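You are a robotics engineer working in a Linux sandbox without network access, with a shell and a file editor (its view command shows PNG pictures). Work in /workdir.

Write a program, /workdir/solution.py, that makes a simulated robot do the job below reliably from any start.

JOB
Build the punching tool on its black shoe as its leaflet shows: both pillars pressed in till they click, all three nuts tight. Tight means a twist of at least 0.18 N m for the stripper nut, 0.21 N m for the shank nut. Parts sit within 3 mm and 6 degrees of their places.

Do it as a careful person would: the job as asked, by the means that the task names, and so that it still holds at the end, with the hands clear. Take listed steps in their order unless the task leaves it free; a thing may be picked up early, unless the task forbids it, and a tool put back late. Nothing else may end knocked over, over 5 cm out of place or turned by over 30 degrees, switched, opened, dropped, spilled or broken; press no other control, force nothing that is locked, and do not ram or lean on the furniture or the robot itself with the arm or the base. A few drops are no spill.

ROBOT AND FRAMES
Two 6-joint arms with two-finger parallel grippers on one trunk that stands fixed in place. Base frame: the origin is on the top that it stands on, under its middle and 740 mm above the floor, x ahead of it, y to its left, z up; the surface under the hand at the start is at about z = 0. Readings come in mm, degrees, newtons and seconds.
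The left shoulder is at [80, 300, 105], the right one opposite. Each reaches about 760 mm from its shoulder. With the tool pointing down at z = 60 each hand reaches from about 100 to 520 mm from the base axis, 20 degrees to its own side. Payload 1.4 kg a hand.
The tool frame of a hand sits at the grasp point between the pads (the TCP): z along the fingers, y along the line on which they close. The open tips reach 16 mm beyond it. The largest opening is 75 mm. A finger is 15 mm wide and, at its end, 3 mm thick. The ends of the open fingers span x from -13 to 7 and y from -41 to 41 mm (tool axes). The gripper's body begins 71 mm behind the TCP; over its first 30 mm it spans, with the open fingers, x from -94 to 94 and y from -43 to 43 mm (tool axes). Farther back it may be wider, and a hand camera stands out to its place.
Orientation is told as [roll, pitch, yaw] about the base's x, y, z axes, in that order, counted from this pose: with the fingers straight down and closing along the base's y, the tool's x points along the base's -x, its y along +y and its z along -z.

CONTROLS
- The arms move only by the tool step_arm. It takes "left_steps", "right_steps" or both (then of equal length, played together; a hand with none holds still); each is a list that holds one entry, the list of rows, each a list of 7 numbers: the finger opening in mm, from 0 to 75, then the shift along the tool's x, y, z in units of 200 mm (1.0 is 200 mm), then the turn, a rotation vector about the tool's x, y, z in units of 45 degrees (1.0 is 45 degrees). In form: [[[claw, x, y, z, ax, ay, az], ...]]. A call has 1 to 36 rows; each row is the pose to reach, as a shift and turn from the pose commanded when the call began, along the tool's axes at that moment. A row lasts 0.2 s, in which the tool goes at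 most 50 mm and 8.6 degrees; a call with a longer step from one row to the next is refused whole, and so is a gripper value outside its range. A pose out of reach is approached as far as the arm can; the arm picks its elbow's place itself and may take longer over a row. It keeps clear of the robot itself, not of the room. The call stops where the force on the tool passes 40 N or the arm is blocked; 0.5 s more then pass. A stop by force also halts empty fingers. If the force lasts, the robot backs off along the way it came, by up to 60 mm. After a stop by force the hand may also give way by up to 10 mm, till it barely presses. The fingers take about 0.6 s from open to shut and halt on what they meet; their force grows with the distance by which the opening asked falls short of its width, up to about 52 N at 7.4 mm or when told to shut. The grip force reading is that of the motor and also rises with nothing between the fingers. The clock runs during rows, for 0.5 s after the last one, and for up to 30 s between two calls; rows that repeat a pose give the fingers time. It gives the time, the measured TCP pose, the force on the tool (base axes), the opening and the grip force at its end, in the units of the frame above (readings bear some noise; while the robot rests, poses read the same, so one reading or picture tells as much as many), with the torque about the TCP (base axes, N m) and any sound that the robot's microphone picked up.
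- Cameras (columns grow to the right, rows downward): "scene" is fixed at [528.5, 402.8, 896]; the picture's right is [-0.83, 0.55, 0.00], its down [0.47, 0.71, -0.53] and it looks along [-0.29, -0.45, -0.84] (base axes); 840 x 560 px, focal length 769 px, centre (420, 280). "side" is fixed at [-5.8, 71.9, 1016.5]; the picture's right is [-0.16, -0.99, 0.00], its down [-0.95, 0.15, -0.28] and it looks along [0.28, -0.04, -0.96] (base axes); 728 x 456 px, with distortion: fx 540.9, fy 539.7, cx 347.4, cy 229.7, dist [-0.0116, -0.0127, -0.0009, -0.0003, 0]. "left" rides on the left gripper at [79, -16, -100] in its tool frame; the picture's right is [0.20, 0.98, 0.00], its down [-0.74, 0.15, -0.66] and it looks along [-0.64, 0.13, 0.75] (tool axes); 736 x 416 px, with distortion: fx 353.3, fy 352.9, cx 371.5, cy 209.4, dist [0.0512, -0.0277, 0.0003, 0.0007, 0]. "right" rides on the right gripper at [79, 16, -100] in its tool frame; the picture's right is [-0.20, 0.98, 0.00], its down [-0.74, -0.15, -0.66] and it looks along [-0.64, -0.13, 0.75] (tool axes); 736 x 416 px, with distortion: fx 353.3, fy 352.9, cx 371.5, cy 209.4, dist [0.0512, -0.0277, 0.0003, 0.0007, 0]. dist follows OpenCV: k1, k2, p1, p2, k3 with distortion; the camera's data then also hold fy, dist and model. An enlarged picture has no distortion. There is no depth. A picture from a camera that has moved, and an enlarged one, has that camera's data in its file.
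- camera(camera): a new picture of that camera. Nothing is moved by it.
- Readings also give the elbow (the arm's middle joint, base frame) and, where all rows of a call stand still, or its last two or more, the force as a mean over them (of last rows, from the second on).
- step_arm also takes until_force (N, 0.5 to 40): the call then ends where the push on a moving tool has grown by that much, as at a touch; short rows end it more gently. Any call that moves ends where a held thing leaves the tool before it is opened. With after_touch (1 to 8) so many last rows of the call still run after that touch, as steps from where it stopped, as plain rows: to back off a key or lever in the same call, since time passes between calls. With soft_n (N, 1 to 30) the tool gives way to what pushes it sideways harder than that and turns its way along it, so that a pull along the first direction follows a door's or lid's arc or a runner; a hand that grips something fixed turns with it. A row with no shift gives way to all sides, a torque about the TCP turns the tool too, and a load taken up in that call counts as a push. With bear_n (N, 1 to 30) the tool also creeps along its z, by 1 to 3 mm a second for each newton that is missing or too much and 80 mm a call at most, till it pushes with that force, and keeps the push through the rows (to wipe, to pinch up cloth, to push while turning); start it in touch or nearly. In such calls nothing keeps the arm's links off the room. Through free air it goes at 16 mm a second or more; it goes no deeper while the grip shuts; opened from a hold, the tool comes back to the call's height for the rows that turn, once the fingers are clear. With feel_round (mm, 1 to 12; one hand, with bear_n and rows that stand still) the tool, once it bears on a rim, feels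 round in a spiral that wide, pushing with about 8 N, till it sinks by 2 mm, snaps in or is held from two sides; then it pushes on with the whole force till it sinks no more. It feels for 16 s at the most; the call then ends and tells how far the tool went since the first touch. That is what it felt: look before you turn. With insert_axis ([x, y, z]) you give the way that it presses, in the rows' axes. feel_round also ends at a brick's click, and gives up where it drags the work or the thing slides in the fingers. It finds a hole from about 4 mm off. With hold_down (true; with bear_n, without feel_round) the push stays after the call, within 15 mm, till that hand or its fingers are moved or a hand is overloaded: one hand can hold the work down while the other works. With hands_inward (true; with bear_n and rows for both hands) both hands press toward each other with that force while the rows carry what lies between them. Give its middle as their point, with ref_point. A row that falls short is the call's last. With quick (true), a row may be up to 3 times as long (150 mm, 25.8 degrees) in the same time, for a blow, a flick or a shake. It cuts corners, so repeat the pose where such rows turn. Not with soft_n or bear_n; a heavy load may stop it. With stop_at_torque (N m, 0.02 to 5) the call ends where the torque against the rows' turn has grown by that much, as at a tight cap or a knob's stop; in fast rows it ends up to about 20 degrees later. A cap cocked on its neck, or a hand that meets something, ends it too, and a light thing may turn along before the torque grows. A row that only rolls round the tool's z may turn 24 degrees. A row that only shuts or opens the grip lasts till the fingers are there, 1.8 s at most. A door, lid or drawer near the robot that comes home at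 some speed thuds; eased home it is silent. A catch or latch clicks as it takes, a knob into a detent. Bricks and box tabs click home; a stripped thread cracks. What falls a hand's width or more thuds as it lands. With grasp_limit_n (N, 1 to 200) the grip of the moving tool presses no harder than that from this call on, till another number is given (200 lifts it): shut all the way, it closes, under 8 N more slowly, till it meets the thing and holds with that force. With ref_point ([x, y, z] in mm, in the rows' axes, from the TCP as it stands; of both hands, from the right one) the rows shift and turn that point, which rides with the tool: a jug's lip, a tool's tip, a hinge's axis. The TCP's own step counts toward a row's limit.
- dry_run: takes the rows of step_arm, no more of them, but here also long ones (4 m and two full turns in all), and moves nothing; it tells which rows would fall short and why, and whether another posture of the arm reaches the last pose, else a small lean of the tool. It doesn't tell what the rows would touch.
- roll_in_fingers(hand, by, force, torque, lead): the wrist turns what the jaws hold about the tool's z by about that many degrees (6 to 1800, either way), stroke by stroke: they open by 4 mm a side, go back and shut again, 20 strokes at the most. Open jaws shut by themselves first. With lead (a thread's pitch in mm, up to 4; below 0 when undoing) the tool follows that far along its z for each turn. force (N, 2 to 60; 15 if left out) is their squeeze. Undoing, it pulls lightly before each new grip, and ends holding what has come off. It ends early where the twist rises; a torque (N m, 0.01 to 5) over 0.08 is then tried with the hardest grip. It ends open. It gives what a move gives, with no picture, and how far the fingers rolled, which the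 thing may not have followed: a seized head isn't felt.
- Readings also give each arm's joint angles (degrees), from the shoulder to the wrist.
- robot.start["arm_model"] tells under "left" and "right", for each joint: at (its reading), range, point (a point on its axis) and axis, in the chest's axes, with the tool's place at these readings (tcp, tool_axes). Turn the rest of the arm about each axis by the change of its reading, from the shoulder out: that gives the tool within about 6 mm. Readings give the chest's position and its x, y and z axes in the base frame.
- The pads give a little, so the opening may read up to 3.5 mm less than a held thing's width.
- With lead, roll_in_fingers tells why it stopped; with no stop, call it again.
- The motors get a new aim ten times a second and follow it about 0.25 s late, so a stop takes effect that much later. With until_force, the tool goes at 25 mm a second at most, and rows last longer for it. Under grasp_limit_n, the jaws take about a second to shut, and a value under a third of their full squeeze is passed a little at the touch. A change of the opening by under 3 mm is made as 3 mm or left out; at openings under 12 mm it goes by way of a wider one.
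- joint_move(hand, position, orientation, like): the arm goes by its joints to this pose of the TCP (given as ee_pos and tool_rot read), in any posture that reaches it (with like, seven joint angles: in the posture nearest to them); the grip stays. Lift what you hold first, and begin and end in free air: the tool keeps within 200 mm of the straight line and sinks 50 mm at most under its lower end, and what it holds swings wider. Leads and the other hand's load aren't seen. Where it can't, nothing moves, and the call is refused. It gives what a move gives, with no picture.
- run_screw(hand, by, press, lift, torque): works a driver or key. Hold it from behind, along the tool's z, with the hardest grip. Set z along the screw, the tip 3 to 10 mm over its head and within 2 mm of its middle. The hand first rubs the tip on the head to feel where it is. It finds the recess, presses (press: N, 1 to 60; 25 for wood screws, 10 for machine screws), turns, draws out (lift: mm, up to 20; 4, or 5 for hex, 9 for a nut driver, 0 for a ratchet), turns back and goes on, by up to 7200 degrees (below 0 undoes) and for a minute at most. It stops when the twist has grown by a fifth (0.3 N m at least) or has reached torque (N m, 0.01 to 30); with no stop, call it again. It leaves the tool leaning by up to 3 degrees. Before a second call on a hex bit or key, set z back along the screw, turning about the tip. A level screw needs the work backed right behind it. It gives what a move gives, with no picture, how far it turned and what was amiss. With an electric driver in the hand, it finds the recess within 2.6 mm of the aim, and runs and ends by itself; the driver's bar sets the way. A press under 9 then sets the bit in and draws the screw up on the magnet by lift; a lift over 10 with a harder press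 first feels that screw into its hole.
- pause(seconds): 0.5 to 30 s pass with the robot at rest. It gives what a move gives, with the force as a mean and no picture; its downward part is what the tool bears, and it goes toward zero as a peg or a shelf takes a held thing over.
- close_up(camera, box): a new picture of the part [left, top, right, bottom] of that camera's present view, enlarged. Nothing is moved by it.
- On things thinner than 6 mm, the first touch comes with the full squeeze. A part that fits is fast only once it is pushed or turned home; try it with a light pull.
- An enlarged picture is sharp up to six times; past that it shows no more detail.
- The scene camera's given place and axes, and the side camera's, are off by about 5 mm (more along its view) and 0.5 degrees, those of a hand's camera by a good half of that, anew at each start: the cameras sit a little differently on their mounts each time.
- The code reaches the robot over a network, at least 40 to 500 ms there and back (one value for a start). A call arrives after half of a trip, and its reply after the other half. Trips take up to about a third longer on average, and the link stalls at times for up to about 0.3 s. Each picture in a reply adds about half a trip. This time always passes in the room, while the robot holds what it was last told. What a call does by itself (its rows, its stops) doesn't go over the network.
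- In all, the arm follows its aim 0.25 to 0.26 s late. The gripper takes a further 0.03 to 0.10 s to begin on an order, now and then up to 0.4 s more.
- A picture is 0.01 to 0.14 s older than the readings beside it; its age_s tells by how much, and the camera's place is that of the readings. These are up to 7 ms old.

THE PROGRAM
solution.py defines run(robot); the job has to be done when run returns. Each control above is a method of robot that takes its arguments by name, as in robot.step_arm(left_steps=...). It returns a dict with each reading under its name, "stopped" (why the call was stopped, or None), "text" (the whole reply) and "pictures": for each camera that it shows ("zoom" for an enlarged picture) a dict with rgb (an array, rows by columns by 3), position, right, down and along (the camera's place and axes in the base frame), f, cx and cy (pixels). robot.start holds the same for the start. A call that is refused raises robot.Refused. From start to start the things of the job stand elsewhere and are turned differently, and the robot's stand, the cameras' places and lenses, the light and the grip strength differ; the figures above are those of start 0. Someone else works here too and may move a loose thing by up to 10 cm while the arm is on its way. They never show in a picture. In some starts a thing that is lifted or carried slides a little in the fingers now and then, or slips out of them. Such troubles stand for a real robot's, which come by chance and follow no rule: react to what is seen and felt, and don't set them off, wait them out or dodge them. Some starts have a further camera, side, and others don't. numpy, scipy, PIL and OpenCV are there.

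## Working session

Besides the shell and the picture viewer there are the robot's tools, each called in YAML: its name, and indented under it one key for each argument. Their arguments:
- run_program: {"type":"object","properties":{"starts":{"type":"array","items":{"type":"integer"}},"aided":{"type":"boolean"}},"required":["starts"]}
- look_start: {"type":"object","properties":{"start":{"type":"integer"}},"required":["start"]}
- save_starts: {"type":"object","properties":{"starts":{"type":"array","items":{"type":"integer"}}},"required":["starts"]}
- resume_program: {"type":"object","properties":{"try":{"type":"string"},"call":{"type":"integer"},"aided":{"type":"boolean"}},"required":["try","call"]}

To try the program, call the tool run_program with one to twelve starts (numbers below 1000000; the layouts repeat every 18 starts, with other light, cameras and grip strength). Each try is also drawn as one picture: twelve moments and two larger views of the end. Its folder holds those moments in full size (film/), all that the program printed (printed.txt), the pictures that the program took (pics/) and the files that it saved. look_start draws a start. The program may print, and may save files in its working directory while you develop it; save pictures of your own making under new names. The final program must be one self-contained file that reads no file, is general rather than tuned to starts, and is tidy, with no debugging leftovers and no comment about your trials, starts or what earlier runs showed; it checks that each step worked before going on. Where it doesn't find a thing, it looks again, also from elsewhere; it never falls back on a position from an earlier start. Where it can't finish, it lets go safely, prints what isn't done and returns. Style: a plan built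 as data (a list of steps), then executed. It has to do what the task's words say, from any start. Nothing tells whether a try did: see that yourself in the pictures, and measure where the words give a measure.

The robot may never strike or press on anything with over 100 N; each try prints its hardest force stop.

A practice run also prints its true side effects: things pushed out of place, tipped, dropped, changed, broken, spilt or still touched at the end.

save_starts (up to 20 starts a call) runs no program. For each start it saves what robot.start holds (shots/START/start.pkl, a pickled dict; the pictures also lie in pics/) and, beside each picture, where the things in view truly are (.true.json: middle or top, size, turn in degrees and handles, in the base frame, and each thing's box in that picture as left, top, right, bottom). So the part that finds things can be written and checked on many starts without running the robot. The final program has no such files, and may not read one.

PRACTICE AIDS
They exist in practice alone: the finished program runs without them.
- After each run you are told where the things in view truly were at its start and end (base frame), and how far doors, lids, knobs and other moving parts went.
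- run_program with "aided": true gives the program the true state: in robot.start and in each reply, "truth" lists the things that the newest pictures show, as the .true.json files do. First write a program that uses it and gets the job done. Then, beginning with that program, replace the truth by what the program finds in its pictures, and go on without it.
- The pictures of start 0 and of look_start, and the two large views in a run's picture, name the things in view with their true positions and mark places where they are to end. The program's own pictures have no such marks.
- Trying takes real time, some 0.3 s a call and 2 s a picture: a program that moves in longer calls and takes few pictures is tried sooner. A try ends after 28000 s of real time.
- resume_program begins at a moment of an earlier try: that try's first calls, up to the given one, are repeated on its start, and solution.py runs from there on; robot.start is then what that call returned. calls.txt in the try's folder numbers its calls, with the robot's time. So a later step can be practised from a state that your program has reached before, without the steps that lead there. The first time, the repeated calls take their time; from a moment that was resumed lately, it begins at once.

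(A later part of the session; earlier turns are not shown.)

```bash
cd /workdir; wc -l src/*.py dev/*.py; cat src/a_geom.py src/b_shape.py src/c_parts.py
```

```text
   158 src/a_geom.py
   111 src/b_shape.py
   131 src/c_parts.py
   220 src/d_view.py
   231 src/e_arm.py
    96 src/f_room.py
   312 src/g_cell.py
   235 src/gs_survey.py
    70 src/h_grasp.py
    81 src/i_route.py
   325 src/j_skills.py
   118 src/k_plan.py
    25 dev/armerr.py
    11 dev/cal1.py
    41 dev/cal2.py
    13 dev/data.py
    13 dev/dbg.py
    71 dev/dims.py
    27 dev/dims2.py
    10 dev/dims3.py
     9 dev/ed.py
    51 dev/fing.py
    11 dev/frc.py
   182 dev/harness.py
    33 dev/kin.py
    10 dev/lay.py
     9 dev/lay2.py
    15 dev/lay3.py
    10 dev/lay4.py
     4 dev/load.py
    13 dev/plot.py
    19 dev/refit.py
     3 dev/rep.py
     3 dev/stub.py
     6 dev/t1.py
     6 dev/t10.py
     8 dev/t11.py
     6 dev/t12.py
     6 dev/t13.py
    18 dev/t14.py
     7 dev/t15.py
     4 dev/t16.py
    29 dev/t17.py
    41 dev/t18.py
     7 dev/t19.py
    18 dev/t2.py
    30 dev/t20.py
     7 dev/t21.py
    15 dev/t22.py
    18 dev/t23.py
    20 dev/t24.py
    12 dev/t25.py
    39 dev/t26.py
    27 dev/t27.py
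    30 dev/t28.py
    34 dev/t29.py
    21 dev/t3.py
    18 dev/t30.py
    50 dev/t31.py
    18 dev/t32.py
    24 dev/t33.py
    22 dev/t4.py
    16 dev/t5.py
    33 dev/t6.py
    18 dev/t7.py
    14 dev/t8.py
     8 dev/t9.py
    46 dev/x0.py
    57 dev/xp.py
  3404 total
"""Build the punching tool on its shoe, step by step as its leaflet shows.

Lengths are in mm and angles in radians; a pose is a 4 x 4 matrix in the base frame.
"""
import collections
import contextlib
import copy
import functools
import itertools
import re

import cv2
import numpy as np
from numpy.linalg import inv, norm
from scipy.optimize import least_squares
from scipy.spatial import ConvexHull, KDTree
from scipy.spatial.transform import Rotation

DEG = np.pi / 180
UP = np.array([0., 0., 1.])


class Trouble(Exception):
    """A step did not work out."""


class NoWay(Trouble):
    """A move was not begun, since it is out of reach or blocked."""


class Barred(NoWay):
    """The robot would not make a move that seemed fine. That is noted, so a new plan will go round it."""


def replanning(action):
    """Lets an action begin anew a few times where the robot bars one of its moves."""
    @functools.wraps(action)
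    def attempt(*arguments, **options):
        for _ in range(5):
            with contextlib.suppress(Barred):
                return action(*arguments, **options)
        return action(*arguments, **options)
    return attempt


# ---------------------------------------------------------------- poses

def shift(x=0., y=0., z=0.):
    out = np.zeros(np.broadcast(x, y, z).shape + (4, 4)) + np.eye(4)
    out[..., 0, 3], out[..., 1, 3], out[..., 2, 3] = x, y, z
    return out


def turn(axis, angle):
    """Rotation about the axis 'x', 'y' or 'z'; an array of angles gives a stack of poses."""
    i, j = {'x': (1, 2), 'y': (2, 0), 'z': (0, 1)}[axis]
    out = np.zeros(np.shape(angle) + (4, 4)) + np.eye(4)
    out[..., i, i] = out[..., j, j] = np.cos(angle)
    out[..., j, i] = np.sin(angle)
    out[..., i, j] = -np.sin(angle)
    return out


def pose_of(rotation, position):
    out = np.eye(4)
    out[:3, :3], out[:3, 3] = rotation, position
    return out


def nudge(step):
    """The pose for a step of six numbers: a shift and a rotation vector."""
    return pose_of(cv2.Rodrigues(np.array(step[3:6], float))[0], step[:3])


def step_of(pose):
    return np.r_[pose[:3, 3], Rotation.from_matrix(pose[:3, :3]).as_rotvec()]


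def carry(pose, points):
    return points @ np.swapaxes(pose[..., :3, :3], -1, -2) + pose[..., None, :3, 3]


def unit(vector):
    return vector / (norm(vector, axis=-1, keepdims=True) + 1e-12)


def wrap(angle, period=2 * np.pi):
    return (angle + period / 2) % period - period / 2


def angle_between(a, b):
    return np.arccos(np.clip(np.sum(unit(a) * unit(b), -1), -1, 1))


def beads(*corners, radius, pitch):
    """Balls (x, y, z, radius) along a line of corners."""
    corners = np.array(corners, float)
    rows = [np.linspace(a, b, 2 + int(norm(b - a) / pitch)) for a, b in zip(corners, corners[1:])]
    points = np.unique(np.vstack(rows), axis=0)
    return np.c_[points, np.full(len(points), radius)]


def swing(a, b):
    """The smallest rotation that takes direction a to direction b."""
    return nudge(np.r_[0, 0, 0, unit(np.cross(a, b)) * angle_between(a, b)])


# ---------------------------------------------------------------- the arms' kinematics

SHOULDERS = {'left': np.array([60., 300., 105.]), 'right': np.array([60., -300., 105.])}
SHOULDER_OUT, UPPER_ARM, FOREARM, WRIST, HAND = 20., 264., (-60., 245.), 74., (44., 0., 166.25)
JOINT_LOW = np.array([-148, -88, 2, -88, -88, -118]) * DEG
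JOINT_HIGH = np.array([148, 118, 175, 88, 88, 118]) * DEG
CAMERA_Y = {'left': -16, 'right': 16}
TOOL_DOWN = np.diag([-1., 1., -1., 1.])


def links(base, q):
    """Poses of the turret, upper arm, forearm, wrist, wrist's crossing and tool of the arm on this base."""
    q = np.moveaxis(np.asarray(q, float), -1, 0)
    turret = base @ turn('z', q[0])
    upper = turret @ shift(x=SHOULDER_OUT) @ turn('y', q[1])
    fore = upper @ shift(z=UPPER_ARM) @ turn('y', q[2])
    wrist = fore @ shift(x=FOREARM[0], z=FOREARM[1]) @ turn('y', q[3])
    crossing = wrist @ shift(z=WRIST) @ turn('x', q[4])
    return turret, upper, fore, wrist, crossing, crossing @ turn('z', q[5]) @ shift(*HAND)


def forward(base, q):
    return links(base, q)[-1]


def joints_for(base, tool):
    """Joint angles (elbow up) for one tool pose or a stack; NaN where it is too far."""
    tool = inv(base) @ tool
    centre = tool[..., :3, 3] - tool[..., :3, :3] @ np.array(HAND)
    heading = np.arctan2(centre[..., 1], centre[..., 0])
    local = turn('z', -heading) @ tool
    pitch = np.arctan2(local[..., 0, 2], local[..., 2, 2]) % (2 * np.pi)
    out = np.hypot(centre[..., 0], centre[..., 1]) - SHOULDER_OUT - WRIST * np.sin(pitch)
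    high = centre[..., 2] - WRIST * np.cos(pitch)
    fore = np.hypot(*FOREARM)
    cos = (out ** 2 + high ** 2 - UPPER_ARM ** 2 - fore ** 2) / (2 * UPPER_ARM * fore)
    bend = np.arccos(np.where(abs(cos) <= 1, cos, np.nan))
    lean = np.arctan2(out, high) - np.arctan2(fore * np.sin(bend), UPPER_ARM + fore * cos)
    elbow = bend + np.arctan2(-FOREARM[0], FOREARM[1])
    return np.stack([heading, lean, elbow, pitch - lean - elbow,
                     -np.arcsin(np.clip(local[..., 1, 2], -1, 1)),
                     np.arctan2(local[..., 1, 0], local[..., 1, 1])], -1)


def joint_room(q):
    """How far the nearest joint is from its end; a stretched elbow and a wrist over the shoulder count as ends."""
    lean, slope, pitch = np.moveaxis(np.cumsum(q[..., 1:4], -1), -1, 0)
    out = (SHOULDER_OUT + UPPER_ARM * np.sin(lean) + FOREARM[0] * np.cos(slope) + FOREARM[1] * np.sin(slope)
           + WRIST * np.sin(pitch))
    room = np.minimum(np.minimum(q - JOINT_LOW, JOINT_HIGH - q).min(-1), (out - 55) / 4 * DEG)
    return np.nan_to_num(np.minimum(room, (q[..., 2] - 24 * DEG) / 2), nan=-1.)

# ---------------------------------------------------------------- shapes

class Shape:
    """A body of cones and convex hulls, with the edges that a camera can see on it."""

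    def __init__(self, pitch=2.):
        self.pitch = pitch
        self.cones, self.hulls = [], []
        self.points, self.tangents, self.bulges = np.zeros((0, 3)), np.zeros((0, 3)), np.zeros(0)
        self.corners = np.zeros((0, 3))

    def add_edge(self, points, tangents, bulge=0.):
        """With a bulge, the points are the middle of a round wire, and its outline is the edge."""
        self.bulges = np.r_[self.bulges, np.full(len(points), bulge)]
        self.points = np.vstack([self.points, points])
        self.tangents = np.vstack([self.tangents, np.broadcast_to(tangents, points.shape)])
        return self

    def spaced(self, a, b):
        count = max(2, int(norm(b - a) / self.pitch))
        return a + np.outer((np.arange(count) + .5) / count, b - a)

    def line(self, *corners):
        corners = np.array(corners, float)
        for a, b in zip(corners, corners[1:]):
            self.add_edge(self.spaced(a, b), unit(b - a))
        return self

    def ring(self, radius, z, x=0., y=0., bulge=0.):
        angle = np.linspace(0, 2 * np.pi, max(14, int(7 * radius / self.pitch)), endpoint=False)
        cos, sin = np.cos(angle), np.sin(angle)
        return self.add_edge(np.c_[x + radius * cos, y + radius * sin, z + 0 * cos],
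                             np.c_[-sin, cos, 0 * cos], bulge)

    def lathe(self, profile, x=0., y=0., rings=None):
        """A turned body from (radius, z) pairs; rings picks the pairs that show as an edge."""
        for k, (radius, z) in enumerate(profile):
            if rings is None or k in rings:
                self.ring(radius, z, x, y)
            box = [(x + i * radius, y + j * radius, z) for i in (-1, 1) for j in (-1, 1)]
            self.corners = np.vstack([self.corners, box])
        self.cones += [(x, y, z0, r0, z1, r1)
                       for (r0, z0), (r1, z1) in zip(profile, profile[1:]) if z1 > z0]
        return self

    def hull(self, corners):
        corners = np.array(corners, float)
        self.hulls.append(np.unique(ConvexHull(corners).equations.round(5), axis=0))
        self.corners = np.vstack([self.corners, corners])
        return self

    def block(self, low, high, edges=True):
        corners = np.array(list(itertools.product(*zip(low, high))), float)
        for a, b in itertools.combinations(corners, 2):
            if edges and np.sum(a != b) == 1:
                self.line(a, b)
        return self.hull(corners)

    def hides(self, eye, points, swell=0.):
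        """Which points the body hides from the eye, all in the body's own frame."""
        hidden = np.zeros(len(points), bool)
        way = eye - points
        with np.errstate(divide='ignore', invalid='ignore'):
            for planes in self.hulls:
                outside = points @ planes[:, :3].T + planes[:, 3] - swell
                rate = way @ planes[:, :3].T + 1e-9
                cut = -outside / rate
                hidden |= (np.where(rate < 0, cut, 0).max(1).clip(0)
                           < np.where(rate > 0, cut, 1).min(1).clip(None, 1))
            for x, y, z0, r0, z1, r1 in self.cones:
                ends = (np.array([[z0 - swell], [z1 + swell]]) - points[:, 2]) / (way[:, 2] + 1e-9)
                first, last = ends.min(0).clip(0), ends.max(0).clip(None, 1)
                slope = (r1 - r0) / (z1 - z0)
                dx, dy = points[:, 0] - x, points[:, 1] - y
                radius, growth = r0 + swell + slope * (points[:, 2] - z0), slope * way[:, 2]
                a = way[:, 0] ** 2 + way[:, 1] ** 2 - growth ** 2
                b = dx * way[:, 0] + dy * way[:, 1] - radius * growth
                t = np.stack([first, last, np.clip(-b / a, first, last)])
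                inside = a * t * t + 2 * b * t + dx * dx + dy * dy - radius ** 2 < 0
                hidden |= (first < last) & inside.any(0)
        return hidden

    def edges(self, eye):
        """Points and tangents of the edges and outlines that are in view of the eye."""
        points = [self.points + self.bulges[:, None] * unit(np.cross(self.tangents, eye - self.points))]
        tangents = [self.tangents]
        for x, y, z0, r0, z1, r1 in self.cones:
            cos = (r0 + (r1 - r0) * (eye[2] - z0) / (z1 - z0)) / (np.hypot(eye[0] - x, eye[1] - y) + 1e-9)
            for sign in (-1, 1) if abs(cos) < 1 and z1 - z0 > 2.5 else ():
                angle = np.arctan2(eye[1] - y, eye[0] - x) + sign * np.arccos(cos)
                a, b = (np.array([x + r * np.cos(angle), y + r * np.sin(angle), z])
                        for r, z in ((r0, z0), (r1, z1)))
                points.append(self.spaced(a, b))
                tangents.append(np.broadcast_to(unit(b - a), points[-1].shape))
        points, tangents = np.vstack(points), np.vstack(tangents)
        seen = ~self.hides(eye, points, -.2)
        return points[seen], tangents[seen]

    def distance(self, points):
        """Distance of the points from the body (a lower bound near corners), below 0 inside."""
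        out = np.full(points.shape[:-1], np.inf)
        for planes in self.hulls:
            out = np.minimum(out, (points @ planes[:, :3].T + planes[:, 3]).max(-1))
        for x, y, z0, r0, z1, r1 in self.cones:
            radial = np.hypot(points[..., 0] - x, points[..., 1] - y) - max(r0, r1)
            axial = abs(points[..., 2] - (z0 + z1) / 2) - (z1 - z0) / 2
            out = np.minimum(out, np.where((radial > 0) & (axial > 0), np.hypot(radial, axial),
                                           np.maximum(radial, axial)))
        return out



# ---------------------------------------------------------------- the things, as measured

SHOE_TOP, STUD_Y, BORE_X = 20., 30., 55.


def shoe_shape():
    shape = Shape(2.5).block((-75, -45, 0), (75, 45, SHOE_TOP)).ring(14, SHOE_TOP)
    for sign in (-1, 1):
        shape.ring(8.2, SHOE_TOP, sign * BORE_X)
        shape.lathe([(7, SHOE_TOP), (7, 34), (3, 34), (3, 53.5), (2, 55)], 0, sign * STUD_Y, (1, 4))
    return shape


def bar_shape():
    shape = Shape().block((-43, -13, 0), (43, 13, 10)).ring(4.5, 10)
    return shape.ring(3.7, 10, -STUD_Y).ring(3.7, 10, STUD_Y)


def plate_shape():
    shape = Shape(2.5).block((-75, -22, 0), (75, 22, 16)).lathe([(9.5, 16), (9.5, 26)], rings=(1,))
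    return shape.ring(5.6, 26).ring(8.3, 16, -BORE_X).ring(8.3, 16, BORE_X)


def spring_shape():
    shape = Shape(1.5).lathe([(13, 3.5), (13, 41)], rings=())
    shape.corners[:, 2] = np.repeat([0, 44], 4)
    for z, bulge in itertools.product((3.5, 41.2), (-2, 2)):
        shape.ring(10.85, z, bulge=bulge)
    return shape


def rack_shape():
    return Shape(2.5).block((-71, -20, 0), (71, 20, 34)).ring(8.7, 34, -48).ring(8.7, 34, 48)


def leaflet_shape(half):
    face = [(0, -half, 0), (0, half, 0), (150, half, 265), (150, -half, 265)]
    return Shape(8.).line(*face, face[0]).hull(face + [(193, -half, 0), (193, half, 0)])


@functools.cache
def hand_shape(opening):
    """The two fingers and the gripper's body in the tool frame, with the fingers' outlines."""
    shape = Shape(1.5)
    for sign in (-1, 1):
        def at(*corners):
            return [(x, sign * (y + opening / 2), z) for x, y, z in corners]
        shape.line(*at((7, 23, -50), (6.8, 7.2, -11.5), (6.3, 2.7, 16), (6.3, 0, 16),
                       (-5.7, 0, 16), (-25.8, 0, -10), (-43.2, 0, -35)))
        middle = [(6.8, 0, -11.5), (6.8, 7.2, -11.5), (-27, 0, -11.5), (-27, 7.2, -11.5)]
        upper = [(7, 0, -50), (7, 23, -50), (-60, 0, -50), (-60, 23, -50)]
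        shape.hull(at((6.3, 0, 16), (6.3, 2.7, 16), (-5.7, 0, 16), (-5.7, 2.7, 16), *middle))
        shape.hull(at(*middle, *upper))
        shape.hull(at(*upper, *itertools.product((7, -94), (0, 25), (-60, -72))))
    return shape.block((-94, -45, -100), (10, 45, -64), edges=False)


# colours: (brightness, redness, yellowness), as logarithms against the grey table
BLACK, STEEL, PAPER, WOOD = (-.95, 0, -.04), (.15, 0, .02), (.45, .02, .05), (0, .25, .36)
RED, ORANGE, YELLOW = (-.6, .88, .07), (-.2, .49, .46), (-.15, .22, .82)


class Kind:
    """What all things of one sort share. Their frame stands at the foot, with z up when fitted.

    grips: (height on the axis, width there, how far the fingertips reach past that point).
    lying: (height of the axis at the foot, its slope) for a round part on its side.
    drop: from how far above its seat it may be let go. knurl: the height at which a nut's rim begins.
    """

    def __init__(self, name, shape, colour=None, mass=0., grips=(), lying=None, lies=False, foot=0., drop=3., knurl=0.):
        self.name, self.shape, self.colour, self.mass = name, shape, colour, mass
        self.grips, self.drop, self.knurl = grips, drop, knurl
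        self.round = not shape.hulls
        self.middle = (shape.corners.min(0) + shape.corners.max(0)) / 2
        self.size = np.ptp(shape.corners, axis=0)
        self.standing = shift(z=foot)
        self.lying = lying and shift(-self.middle[2], 0, lying[0]) @ turn('y', np.pi / 2 + lying[1] * DEG)
        self.stances = [self.standing] + ([self.lying] if lying else [])  # how it can rest on the table
        self.usual = self.lying if lies else self.standing


SHOE = Kind('shoe', shoe_shape(), BLACK)
RACK = Kind('rack', rack_shape(), WOOD)
LEAFLET = Kind('leaflet', leaflet_shape(210), PAPER)
DIE = Kind('die', Shape(1.5).lathe([(14, 0), (14, 21), (13, 22)]).ring(4.2, 22),
           STEEL, .09, [(17.5, 27, 5)], (13.5, 0))
BAR = Kind('stripper bar', bar_shape(), ORANGE, .17, [(5.5, 26, 4)])
NUT = Kind('stripper nut', Shape(1.5).lathe([(12.85, 4.6), (12.85, 13.5), (12.4, 14)], rings=(0, 2)).ring(3.9, 14),
           YELLOW, .04, [(8, 25, 5)], drop=1.7, knurl=4.5)
PILLAR = Kind('pillar', Shape(1.5).lathe([(8, 0), (8, 14), (13, 14), (13, 18), (8.1, 18), (8.1, 93.5), (6, 99)],
                                         rings=(0, 2, 3, 4, 6)),
              STEEL, .17, [(48, 16, 7), (62, 16, 7), (78, 16, 7)], (14.2, 3.8), lies=True)
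SPRING = Kind('spring', spring_shape(), YELLOW, .04, [(28, 25, 7)], (12.5, 0), drop=5)
PLATE = Kind('punch plate', plate_shape(), RED, .22, [(7.5, 44, 5.5)])
PUNCH = Kind('punch', Shape(1.).lathe([(4, 0), (4, 11), (5, 11), (5, 55), (7.55, 55), (7.55, 64), (6.8, 65)],
                                      rings=(4, 5, 6)), STEEL, .04, [(61, 15, 4.5)], (4, -3.6), foot=4, drop=6)
SHANK = Kind('shank nut', Shape(1.5).lathe([(15, 0), (15, 23), (13.5, 24.5), (9.5, 24.5), (9.5, 43.2), (8.5, 44.2)],
                                           rings=(0, 1, 2, 4, 5)).ring(11.2, 0),
             BLACK, .12, [(14, 29, 7), (37, 18, 7)], (14.5, 0), lies=True, drop=1.7, knurl=11)
POLE = Kind('camera pole', Shape(9.).lathe([(52, 0), (52, 45), (42, 45), (42, 80), (24, 80), (24, 900)]))
FOOT = Kind('foot of an arm', Shape(9.).block((-40, -102, 0), (40, 102, 6)).lathe([(48, 0), (48, 140)]))
BACKDROP = Kind('row in which leaflets may stand', leaflet_shape(900))
WALL = Kind('wall behind the leaflets', Shape().block((0, -900, 0), (99, 1200, 900), edges=False))
SIDE_FENCE = Kind('end of the work place', Shape().block((-400, -99, 0), (900, 0, 700), edges=False))
UNSEEN = Kind('room of parts not yet seen', Shape().block((130, -520, 0), (600, 420, 70), edges=False))


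class Thing:
    def __init__(self, kind, pose):
        self.kind, self.pose = kind, pose
        self.seat = None  # its pose in the shoe's frame, once it is fitted
        self.fast = False  # it has clicked in or is screwed tight
        self.propped = False  # it rests on something other than the table

    @property
    def middle(self):
        return self.pose[:3, :3] @ self.kind.middle + self.pose[:3, 3]

    @property
    def corners(self):
        return carry(self.pose, self.kind.shape.corners)

    @property
    def upright(self):
        return self.pose[2, 2] > .9

    def overlaps(self, things):
        return gaps((self.corners + 2 * self.middle) / 3, 0., things).min() < 0
```

```bash
cd /workdir; cat src/g_cell.py src/gs_survey.py
```

```text
# ---------------------------------------------------------------- the work place: moving and looking

SEEN, SURE = .42, .54  # the share of its edges that a picture has to bear out for a known thing, and for a new one
PARKED = {'left': np.array([20, -45, 115, 70, 0, 0]) * DEG, 'right': np.array([-20, -45, 115, 70, 0, 0]) * DEG}


def about(point, step):
    """A step of six numbers along the base's axes, turning about a point."""
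    return shift(*point) @ nudge(step) @ shift(*-point)


def backed_off(tool, rise):
    """Where the hand waits before it goes in to a grasp: above it, and back along its fingers."""
    return shift(z=.4 * rise) @ tool @ shift(z=-.6 * rise)


def on_table(stance, x, y, yaw):
    return shift(x, y) @ turn('z', yaw) @ stance


def levelled(thing):
    """The pose nearest to the thing's own in which it rests on the table."""
    if thing.propped:
        return thing.pose
    stance = min(thing.kind.stances, key=lambda stance: abs(stance[2, 2] - thing.pose[2, 2]))
    heading = thing.pose[:3, 0 if abs(stance[2, 2]) > .9 else 2]
    pose = on_table(stance, 0, 0, np.arctan2(heading[1], heading[0]))
    return shift(*(thing.middle - Thing(thing.kind, pose).middle)[:2]) @ pose


def ways_to_rest(thing, sway):
    """Poses that a thing may truly be in, turned by up to sway, each with the point that it is propped about.

    A part on its side may lie end for end, and a long one may have one end propped up on a neighbour.
    """
    kind, pose = thing.kind, levelled(Thing(thing.kind, thing.pose))
    middle = Thing(kind, pose).middle
    steps = int(sway * kind.size.max() / 5) * (not (thing.upright and kind.round))
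    yaws = np.linspace(-sway, sway, 2 * steps + 1) * (steps > 0)
    if thing.upright:
        pose = levelled(thing)
        return [(about(middle, [0, 0, 0, 0, 0, yaw]) @ pose, thing.middle if thing.propped else None) for yaw in yaws]
    ways = []
    for yaw in np.r_[yaws, yaws + np.pi]:
        flat = about(middle, [0, 0, 0, 0, 0, yaw]) @ pose
        ways.append((flat, None))
        for sign in (-1, 1) if kind.size[2] > 60 else ():
            end = middle + sign * flat[:3, 2] * kind.size[2] / 2
            ways.append((about(end, np.r_[0, 0, 0, .22 * sign * np.cross(UP, flat[:3, 2])]) @ flat, end))
    return ways


class Cell:
    """The robot and what is known of the things round it."""

    def __init__(self, robot):
        self.robot, self.rng = robot, np.random.default_rng(0)
        self.arms = [Arm(robot, name) for name in SHOULDERS]
        self.cameras = [FixedCamera(robot, name) for name in ('side', 'scene') if name in robot.start['pictures']]
        self.anchor = None  # the shoe's place, as a mean over many views
        self.things = [Thing(POLE, np.eye(4))] + [Thing(FOOT, shift(*at[:2])) for at in SHOULDERS.values()]
        self.shoe_in_doubt = False
        self.last_seen = None  # where the part that has gone missing was
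        self.fences = {SIDE_FENCE: shift(y=-490), BACKDROP: shift(x=400), UNSEEN: np.eye(4)}  # the arms keep out

    def all_of(self, kind):
        return [thing for thing in self.things if thing.kind is kind]

    def fitted(self):
        return [thing for thing in self.things if thing.seat is not None]

    def loose(self):
        return [thing for thing in self.things if thing.kind.grips and thing.seat is None]

    def all_but(self, thing):
        fences = [Thing(kind, pose) for kind, pose in self.fences.items()]
        return [other for other in self.things if other is not thing] + fences

    def lose(self, thing):
        """Forgets a part that is not where it was thought to be, so that it is looked for."""
        self.things.remove(thing)
        self.last_seen = thing.middle

    @property
    def shoe(self):
        return self.all_of(SHOE)[0]

    def other(self, arm):
        return self.arms[arm is self.arms[0]]

    def move_thing(self, thing, pose):
        """Sets a thing's pose; what is fitted on the shoe goes along with it."""
        thing.pose = pose
        for part in self.fitted() if thing.kind is SHOE else ():
            part.pose = pose @ part.seat

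    # ------------------------------------------------------------ moving

    def room(self, arm, opening):
        """Gives a function that tells for joint angles how far the arm is from everything, its ends too."""
        things = self.all_but(arm.held)
        load = arm.held and (arm.held.kind, arm.hold)
        other = self.other(arm)
        far, far_radii = body_balls(other, other.joints, 75)
        far, far_radii = far[far_radii > 12], far_radii[far_radii > 12]

        def room(q):
            centres, radii = body_balls(arm, q, opening, load)
            gap = np.minimum(gaps(centres, radii, things), centres[..., 2] - radii).min(-1)
            big = radii > 8
            apart = norm(centres[..., big, None, :] - far, axis=-1) - radii[big, None] - far_radii
            return np.min([gap, apart.min((-1, -2)) - 15, 3 * arm.spare(q) / DEG], 0)
        return room

    def travel(self, arm, goal, opening=None):
        """Takes the arm through free air to these joint angles."""
        opening = arm.opening if opening is None else opening
        room = self.room(arm, arm.width if arm.held else max(opening, arm.width))
        for _ in range(8):
            if not arm.spare(goal) > 0:
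                break
            with contextlib.suppress(Barred):
                return arm.follow(find_way(arm, goal, room, self.rng), 30. if arm.held else 42., opening)
        raise Barred(f'the {arm.name} arm cannot get to where it is needed')

    def retreat(self, arm):
        """Draws the hand straight out from between things."""
        for _ in range(5):
            if self.room(arm, arm.width)(arm.joints[None])[0] < 10 and arm.tool[2, 3] < 200:
                arm.draw_off(shift(z=20) @ arm.tool if arm.held else backed_off(arm.tool, 25), 10)

    def park(self, arm):
        if abs(arm.joints - PARKED[arm.name]).max() > 5 * DEG:
            arm.barred = arm.barred[norm(arm.barred - PARKED[arm.name], axis=1) > 8 * DEG]
            self.travel(arm, PARKED[arm.name])

    # ------------------------------------------------------------ looking

    def snap(self, camera, points=None, margin=0.):
        """A close-up of the points, or the whole view, from an arm's camera or from a fixed one."""
        box = [0, 0, *camera.lens.size.tolist()]
        if points is not None:
            box = camera.lens.box_round(carry(inv(camera.eye), points), margin)
        view = View(self.robot.close_up(camera=camera.name, box=box)['pictures']['zoom'])
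        camera.locate(view)
        view.screens = [screen for arm in self.arms for screen in arm.screens(view.pose)]
        return view

    def screens(self, view, thing):
        """The other things that may hide a part of this one."""
        eye, back = view.pose[:3, 3], inv(view.pose)
        way = unit(thing.middle - eye)
        return [(other.kind.shape, back @ other.pose, .5) for other in self.things if other is not thing
                and norm(np.cross(other.middle - eye, way)) < (norm(other.kind.size) + norm(thing.kind.size)) / 2]

    def match(self, views, thing, spread, search, pose=None, pivot=None):
        """Fits a thing (the shoe with all that is on it) to the views: its pose, covariance and support."""
        pose = thing.pose if pose is None else pose
        pivot, sightings = Thing(thing.kind, pose).middle if pivot is None else pivot, []
        group = [(thing, pose)] + [(part, pose @ part.seat) for part in self.fitted() if thing.kind is SHOE]
        for view, (part, at) in itertools.product(views, group):
            sightings.append(Sighting(view, part.kind.shape, self.screens(view, part),
                                      lambda x, at=at, back=inv(view.pose): back @ about(pivot, x) @ at))
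        reaches = NARROW if max(search, spread[2]) < 7 else WIDE if search else (16., 12., 9., *WIDE)
        x, covariance = fit(sightings, np.zeros(6), spread, search, reaches)
        support = sum(s.support * s.count for s in sightings) / max(sum(s.count for s in sightings), 30)
        if thing.kind.grips:  # one straight edge must not pass for a part
            support = min(support, sightings[0].weaker_side + .25)
        return about(pivot, x) @ pose, covariance, support

    def settle(self, view, thing, doubt):
        """Fits a resting thing, known within doubt mm, from its few likeliest poses: support, pose and propped."""
        back, screens, starts, fits = inv(view.pose), self.screens(view, thing), [], []
        steps = np.arange(-doubt, doubt + .1, 1.5)
        slides = np.stack(np.meshgrid(steps, steps, 0.), -1).reshape(-1, 3)
        scale = max(2, round(1.3 * view.f / norm(thing.middle - view.pose[:3, 3])))
        for pose, pivot in ways_to_rest(thing, doubt / 50):
            _, points, normals = view.outline(thing.kind.shape, back @ pose, screens)
            pixels = view.project(points[::2] + (slides @ back[:3, :3].T)[:, None])
            scores = view.edge_score(pixels, normals[::2], scale).sum(1) / (len(points) + 40)
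            starts += [(scores[k], slides[k], pose, pivot) for k in np.argsort(-scores)[:3]]
        starts.sort(key=lambda start: -start[0])
        level = [start for start in starts if start[3] is None]
        for _, slide, pose, pivot in level[:5] + [start for start in starts if start[3] is not None][:4]:
            propped = pivot is not None
            spread = [3, 3, 4 if propped and thing.upright else .8, *[.07 if propped else .012] * 2, .05]
            pose, _, support = self.match([view], thing, spread, 0, shift(*slide) @ pose,
                                          pivot + slide if propped else None)
            raised = Thing(thing.kind, pose).middle[2] - Thing(thing.kind, levelled(Thing(thing.kind, pose))).middle[2]
            fits.append((support - .08 * propped, pose, propped and raised > 4))
        return max(fits, key=lambda fit: fit[0])

    def look_at(self, arm, thing, doubt, enough=SEEN):
        """Measures anew where a thing rests, which is known within doubt mm. Tells whether it is there."""
        support, pose, propped = self.settle(self.snap(arm, thing.corners, doubt + 4), thing, doubt)
        others = [other for other in self.loose() if other is not thing and other.kind is not PUNCH]
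        there = support > enough and not Thing(thing.kind, pose).overlaps(others)
        if there:
            thing.propped = propped
            self.move_thing(thing, pose)
        return there

    def find_shoe(self, view):
        """Measures the shoe as this hand sees it now; the arm's errors make that differ a little from its anchor."""
        self.move_thing(self.shoe, self.anchor)
        spread = [5, 5, 5, .02, .02, .02]
        rough = max((self.match([view], self.shoe, spread, search) for search in (6, 15)), key=lambda fit: fit[2])
        pose, covariance, support = self.match([view], self.shoe, spread, 0, rough[0])
        if support < SEEN:
            self.shoe_in_doubt = True
            raise Trouble('the shoe is not where it was')
        self.move_thing(self.shoe, pose)
        if np.trace(covariance[:3, :3]) < .2:
            self.anchor = self.anchor @ nudge(step_of(inv(self.anchor) @ pose) * [.3, .3, 0, 0, 0, .3])

    def check_seat(self, arm, thing, lead_in, doubts):
        """Tells whether it is now sure that a part is on its seat, or stuck above it and so loose again.

        One view may mistake the height, so doubts collects how high it seemed to be stuck, and seen from where.
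        """
        view = self.snap(arm, np.vstack([self.shoe.corners, thing.corners]), 6)
        self.find_shoe(view)
        fits = [self.match([view], thing, [.7, .7, 2, .015, .015, .015], 0, shift(z=rise) @ thing.pose)
                for rise in range(0, lead_in + 6, 4)]
        rises = [pose[2, 3] - thing.pose[2, 3] for pose, _, _ in fits]
        best = np.argmax([support - .15 * (rise > 3.5) for (_, _, support), rise in zip(fits, rises)])
        pose, _, support = fits[best]
        if support < SEEN or rises[best] < 3.5:
            return support > SEEN
        sight = thing.middle - view.pose[:3, 3]
        if any(abs(rise - rises[best]) < 5 and angle_between(sight, other) > 20 * DEG for rise, other in doubts):
            thing.pose, thing.seat, thing.propped = pose, None, True
        doubts.append((rises[best], sight))
        return thing.seat is None

    def lookouts(self, arm, suits):
        """Joint angles, well clear of everything, at which the pose of the hand's camera suits."""
        q = self.rng.uniform(JOINT_LOW + 7 * DEG, JOINT_HIGH - 7 * DEG, (60000, 6)) * [.4, 1, 1, 1, .7, 1]
        q[:, 0] += -25 * DEG if arm.name == 'left' else 25 * DEG
        tools = forward(arm.base, q)
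        keep = (tools[:, 2, 3] > 100) & (tools[:, 2, 2] < -.2) & (joint_room(q) > 6 * DEG)
        q = q[keep][suits(tools[keep] @ arm.mount)][:500]
        return q[self.room(arm, arm.width)(q) > 22] if len(q) else q

    def viewpoints(self, arm, thing, near, far):
        """Joint angles at which the hand's camera has a thing in plain view, from near to far mm away."""
        def suits(cameras):
            sight = thing.middle - cameras[:, :3, 3]
            ahead = np.einsum('nij,ni->nj', cameras[:, :3, :3], unit(sight))
            return ((near < norm(sight, axis=1)) & (norm(sight, axis=1) < far) & (unit(sight)[:, 2] < -.6)
                    & (ahead[:, 2] > .85) & (abs(ahead[:, 1] + .27) < .12))
        return self.lookouts(arm, suits)

    # ------------------------------------------------------------ calibrating

    def calibrate_mount(self, arm):
        """Finds where the hand's camera truly sits, from the outlines of the fingers."""
        view = self.snap(arm)
        view.screens = []
        fingers = copy.copy(hand_shape(arm.width))
        fingers.hulls = []
        sighting = Sighting(view, fingers, (), lambda x: inv(arm.given_mount @ nudge(x)))
        x, _ = fit([sighting], np.zeros(6), [3, 3, 3, .005, .005, .005], search=9)
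        arm.mount = arm.given_mount @ nudge(x)
        return sighting.support

    def calibrate(self, arm, records, count=7):
        """Looks at the shoe from several sides and works out the errors of the arm's readings."""
        choices = self.viewpoints(arm, self.shoe, 190, 310)
        choices = choices[np.argsort(forward(arm.base, choices)[:, 2, 2])[:max(2 * count, len(choices) * 2 // 3)]]
        taken = [choices[np.argmin(norm(choices - arm.joints, axis=1))]]
        while len(taken) < count:
            taken.append(choices[np.argmax(norm((choices[:, None] - taken) * [2, 1, 1, 1.5, 1.5, .7], axis=2).min(1))])
        known = len(records)
        while taken:
            try:
                self.travel(arm, taken.pop(int(np.argmin(abs(np.array(taken) - arm.joints).max(1)))))
            except NoWay:
                continue
            doubt = 40. if len(records) - known < 2 else 18.
            view = self.snap(arm, self.shoe.corners, doubt)
            pose, covariance, support = self.match([view], self.shoe, [doubt] * 3 + [.06] * 3, doubt)
            if support > .5:
                frame = inv(view.pose) @ shift(*Thing(SHOE, pose).middle)
                records.append((arm, arm.motors + arm.slack, inv(view.pose) @ pose, frame, covariance))
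                self.solve_errors(records)
        if len(records) - known < count - 2:
            raise Trouble(f'the {arm.name} hand does not see the shoe')

    def solve_errors(self, records):
        """The errors of both arms and the shoe's place that explain the recorded sightings best."""
        def misses(x):
            shoe = on_table(SHOE.standing, *x[30:])
            out = [(x[:30] - np.tile(ERROR_USUAL, 2)) / np.tile(ERROR_SPREAD, 2), (x[30:] - start[30:]) / [15, 15, .1]]
            for arm, motors, seen, frame, covariance in records:
                errors = x[:15] if arm is self.arms[0] else x[15:30]
                camera = forward(arm.base_for(errors), motors + arm.error(motors, errors)) @ arm.mount
                miss = step_of(inv(frame) @ inv(camera) @ shoe @ inv(seen) @ frame)
                out.append(np.linalg.solve(np.linalg.cholesky(covariance + np.diag([.3, .3, .3, 8e-6, 8e-6, 8e-6])), miss))
            return np.concatenate(out)

        pose = self.shoe.pose
        start = np.r_[self.arms[0].errors, self.arms[1].errors, pose[:2, 3], np.arctan2(pose[1, 0], pose[0, 0])]
        x = least_squares(misses, start, loss='soft_l1', f_scale=2., x_scale='jac', max_nfev=12).x
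        self.arms[0].errors, self.arms[1].errors = x[:15], x[15:30]
        self.anchor = on_table(SHOE.standing, *x[30:])
        self.move_thing(self.shoe, self.anchor)
        for foot, arm in zip(self.all_of(FOOT), self.arms):
            foot.pose = shift(*arm.base[:2, 3])
        return misses(x)


# ---------------------------------------------------------------- finding the things

ZONE = (-50, 560, -530, 330)  # where parts may lie: from x, to x, from y, to y
STOCK = {PLATE: 1, RACK: 1, PUNCH: 1, BAR: 1, NUT: 2, SPRING: 2, SHANK: 1, PILLAR: 2, DIE: 1}  # plainest first


def zone_grid(pitch):
    x, y = np.mgrid[ZONE[0]:ZONE[1]:pitch, ZONE[2]:ZONE[3]:pitch].reshape(2, -1)
    return np.c_[x, y, 0 * x]


def plain_view(cell, arm, q, spots):
    """Which spots the hand's camera sees from near enough and from well above, at these joint angles."""
    camera = forward(arm.base, q) @ arm.mount
    screens = [(thing.kind.shape, inv(camera) @ thing.pose, 10.) for thing in cell.things if thing.kind.size[2] > 90]
    sight = camera[:3, 3] - spots
    near = (norm(sight, axis=1) < 500) & (unit(sight)[:, 2] > .6)
    screens.append((hand_shape(round(arm.width)), inv(arm.mount), 6.))
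    near[near] = arm.lens.shows(carry(inv(camera), spots[near]), screens, border=45)
    return near


def scan(cell, middle=(0, 0), reach=np.inf):
    """Views from a tour on which the hands' cameras get to see the table round a middle."""
    spots, views = zone_grid(28.) + 10 * UP, []
    spots = spots[(norm(spots[:, :2] - middle, axis=1) < reach) & (gaps(spots, 0., cell.things) > 0)]
    for arm in cell.arms:
        own = spots[(spots[:, 1] > -30) == (arm.name == 'left')]

        def suits(cameras):
            eyes, sights = cameras[:, :3, 3], cameras[:, :3, :3] @ unit(np.array([0, -.25, 1]))
            aims = eyes - sights * eyes[:, 2:] / sights[:, 2:].clip(None, -.1)
            return (eyes[:, 2] > 220) & (eyes[:, 2] < 420) & (sights[:, 2] < -.75) & (KDTree(own).query(aims)[0] < 60)

        if len(own) > 2:
            cell.park(cell.other(arm))
            stops = cell.lookouts(arm, suits)
            seen = np.array([plain_view(cell, arm, q, own) for q in stops]).reshape(len(stops), len(own))
            while seen.sum(1).max(initial=0) > 2:
                best = np.argmax(seen.sum(1) / (3 + abs(stops - arm.joints).max(1)))
                with contextlib.suppress(NoWay):
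                    cell.travel(arm, stops[best])
                    views.append(cell.snap(arm))
                    seen &= ~seen[best]
                seen[best] = False
    return views


def open_table(view, things):
    """A chart, in cells of 5 pixels, of where the view shows the table free of the robot and these things."""
    rows, columns = np.mgrid[2:view.size[1]:5, 2:view.size[0]:5]
    rays = np.c_[(np.c_[columns.ravel(), rows.ravel()] - view.centre) / view.f, np.ones(rows.size)]
    points = rays * ((2 - view.pose[2, 3]) / np.minimum(rays @ view.pose[2, :3], -.2))[:, None]
    screens = [(thing.kind.shape, inv(view.pose) @ thing.pose, 2.) for thing in things]
    return np.pad(view.shows(points, screens, 0).reshape(rows.shape), 1)


def guesses(view, kind, stance, known):
    """(score, pose) for places, clear of the known things, at which the view may show a thing of this kind."""
    back, grain = inv(view.pose), max(2., norm(kind.size) / 60)
    places, middle = zone_grid(1.25 * grain), Thing(kind, stance).middle
    ahead = carry(back, places + middle)
    keep = view.shows(ahead, border=0, whole=True) & (ahead[:, 2] < grain * view.f)
    if not keep.any():
        return []
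    zoom = view.f / np.median(ahead[keep, 2])
    scale, coloured = max(1, round(grain * zoom)), view.has_colour(kind.colour, zoom)
    share = cv2.blur(coloured, (1 + int(kind.size.min() * zoom),) * 2)
    keep &= share[cells_of(view.project(ahead), 1, share)] > .25
    if not keep.any():
        return []
    free = open_table(view, known)
    places = places[keep & free[cells_of(view.project(ahead), 5, free)]]
    sweep = (-.3, .3) if kind is LEAFLET else (0, 2 * np.pi if stance is kind.lying else 1e-3 if kind.round else np.pi)
    tiles, found = places // (60 * grain), []
    for tile, yaw in itertools.product(np.unique(tiles, axis=0), np.arange(*sweep, 4 * grain / kind.size.max())):
        group = places[(tiles == tile).all(1)]
        centre = group.mean(0)
        _, points, normals = view.outline(kind.shape, back @ on_table(stance, *centre[:2], yaw), whole=True)
        if len(points) < 8:
            continue
        thin = 1 + len(points) // 70
        pixels = view.project(points[::thin] + ((group - centre) @ back[:3, :3].T)[:, None])
        shown = free[cells_of(pixels, 5, free)]
        inner = coloured[cells_of(.6 * pixels + .4 * pixels.mean(1, keepdims=True), 1, coloured)]
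        edges, weight = view.edge_score(pixels, normals[::thin], scale) * shown, .25 + .75 * shown
        tint = (inner * shown).sum(1) / weight.sum(1)
        if kind.grips:
            one, other = (edges[:, side].sum(1).clip(0) / weight[:, side].sum(1) for side in sides(pixels[0]))
            score = np.sqrt(one * other * tint)
        else:
            score = tint * edges.sum(1) / weight.sum(1)
        found.append((score.max(), on_table(stance, *group[score.argmax(), :2], yaw)))
    return found


def best_guess(views, kind, stances, known, refused=()):
    """The thing of this kind that the views most likely show, apart from the known and the refused ones."""
    found = [guess for view in views for stance in stances for guess in guesses(view, kind, stance, known)]
    for score, pose in sorted(found, key=lambda guess: -guess[0]):
        thing = Thing(kind, pose)
        if score > (.28 if kind is SHOE else .15) and not thing.overlaps(known) and not any(
                other.kind is kind and norm(other.middle - thing.middle) < 12 for other in refused):
            return thing


def inspect(cell, thing, look=None, tries=2):
    """Takes a close look at a thing, if need be again from another side. Tells whether it is truly there."""
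    for arm in sorted(cell.arms, key=lambda arm: norm(thing.middle - arm.base[:3, 3])):
        cell.park(cell.other(arm))
        stops = cell.viewpoints(arm, thing, 150, 330)
        eyes = (forward(arm.base, stops) @ arm.mount)[:, :3, 3]
        points = carry(thing.pose, (thing.kind.shape.corners + thing.kind.middle) / 2)
        cost = abs(stops - arm.joints).max(1, initial=0) + norm(eyes - thing.middle, axis=1) / 80
        for other in cell.things:
            if other is not thing and norm(other.middle - thing.middle) < 200:
                own = carry(inv(other.pose), points)
                cost += [4 * other.kind.shape.hides(eye, own).mean() for eye in carry(inv(other.pose), eyes)]
        while tries and np.isfinite(cost).any():
            best = np.argmin(cost)
            with contextlib.suppress(NoWay):
                cell.travel(arm, stops[best])
                if look(arm) if look else cell.look_at(arm, thing, 16, SURE):
                    return True
                tries -= 1
            cost[norm(eyes - eyes[best], axis=1) < 90] = np.inf
        if not tries:
            break
    return False


def missing(cell):
    return [kind for kind, count in STOCK.items() for _ in range(count - len(cell.all_of(kind)))]


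def pick_out(cell, views, upset):
    """Guesses where the missing things are, also upset ones, and keeps those that a close look bears out."""
    refused = []
    for _ in range(4):
        new = []
        for kind in missing(cell):
            if kind is PUNCH and cell.all_of(RACK) and not any(other.kind is PUNCH for other in refused):
                thing = Thing(PUNCH, cell.all_of(RACK)[0].pose @ PUNCH.standing)
            else:
                known = cell.things + [Thing(WALL, cell.fences[WALL])]
                thing = best_guess(views, kind, kind.stances if upset else [kind.usual], known, refused)
            if thing:
                new.append(thing)
                cell.things.append(thing)
        for thing in sorted(new, key=lambda thing: thing.middle[1]):
            if not inspect(cell, thing):
                cell.things.remove(thing)
                refused.append(thing)


def find_parts(cell):
    """Looks for whatever is missing: near where it was last seen, then all over the table."""
    first = cell.last_seen is None
    for attempt in range(3):
        if missing(cell):
            cell.fences[UNSEEN] = np.eye(4)
            views = scan(cell) if first or attempt else scan(cell, cell.last_seen[:2], 150)
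            if first:
                place_fixtures(cell, views)
            pick_out(cell, views, upset=attempt or not first)
    cell.fences.pop(UNSEEN, None)
    if missing(cell):
        raise Trouble(f'the {missing(cell)[0].name} is not found')
    edge = min(thing.middle[1] for thing in cell.things) - 150
    cell.fences[SIDE_FENCE] = shift(y=min(cell.fences[SIDE_FENCE][1, 3], edge))


def check_parts(cell):
    """Makes sure that all loose parts are where they are thought to be."""
    for thing in sorted(cell.loose(), key=lambda thing: thing.middle[1]):
        if not inspect(cell, thing):
            cell.lose(thing)
    if cell.last_seen is not None:
        find_parts(cell)


def place_fixtures(cell, views):
    """Measures the camera pole, the leaflet and the one of the next work place, as the hands see them."""
    for thing in cell.all_of(LEAFLET)[:1] + cell.all_of(POLE):
        thing.pose = cell.match(views, thing, [12, 12, 7, 1e-3, 1e-3, .02], 0)[0]
        thing.pose = levelled(thing)
    x, y = cell.all_of(LEAFLET)[0].pose[:2, 3]
    cell.fences[WALL], fits = shift(x + LEAFLET.size[0]), []
    for view, along in itertools.product(views, range(470, 780, 30)) if BACKDROP in cell.fences else ():
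        trial = Thing(LEAFLET, shift(x + 10, y + along))
        pose, covariance, support = cell.match([view], trial, [30, 30, 1, 1e-3, 1e-3, .02], 30)
        if support > SURE and covariance[1, 1] < 4:
            fits.append(((support - .4) * len(view.outline(LEAFLET.shape, inv(view.pose) @ pose)[0]), pose))
    if fits:
        cell.things.append(Thing(LEAFLET, levelled(Thing(LEAFLET, max(fits, key=lambda fit: fit[0])[1]))))
        del cell.fences[BACKDROP]


def find_landmark(cell, kind, known):
    """Looks for a large thing with the fixed cameras, and else with the hands'."""
    for look in (lambda: [cell.snap(camera) for camera in cell.cameras], lambda: scan(cell)):
        thing = best_guess(look(), kind, kind.stances, known)
        if thing:
            return thing
    raise Trouble(f'the {kind.name} is not found')


def find_shoe_again(cell):
    """Looks for a shoe that is no longer where it was."""
    shoe = cell.shoe
    if not inspect(cell, shoe):
        found = find_landmark(cell, SHOE, [thing for thing in cell.all_but(shoe) if thing.seat is None
                                           and thing.kind not in cell.fences]).pose
        cell.move_thing(shoe, found if found[:3, 0] @ shoe.pose[:3, 0] > 0 else found @ turn('z', np.pi))
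        if not inspect(cell, shoe):
            raise Trouble('the shoe is not found')
    cell.anchor, cell.shoe_in_doubt = levelled(shoe), False


def get_bearings(cell):
    """Finds the leaflet and the shoe, and learns on the shoe by how much the arms' readings are off."""
    cell.things = [thing for thing in cell.things if thing.kind in (POLE, FOOT)]
    for arm in cell.arms:
        cell.calibrate_mount(arm)
        cell.park(arm)
    for kind in (LEAFLET, SHOE):
        cell.things.append(find_landmark(cell, kind, cell.things))
    x = cell.all_of(LEAFLET)[0].pose[0, 3] - 15
    cell.fences.update({BACKDROP: shift(x), WALL: shift(x + LEAFLET.size[0])})
    records = []
    for arm in cell.arms:
        cell.calibrate(arm, records)
        cell.park(arm)
```

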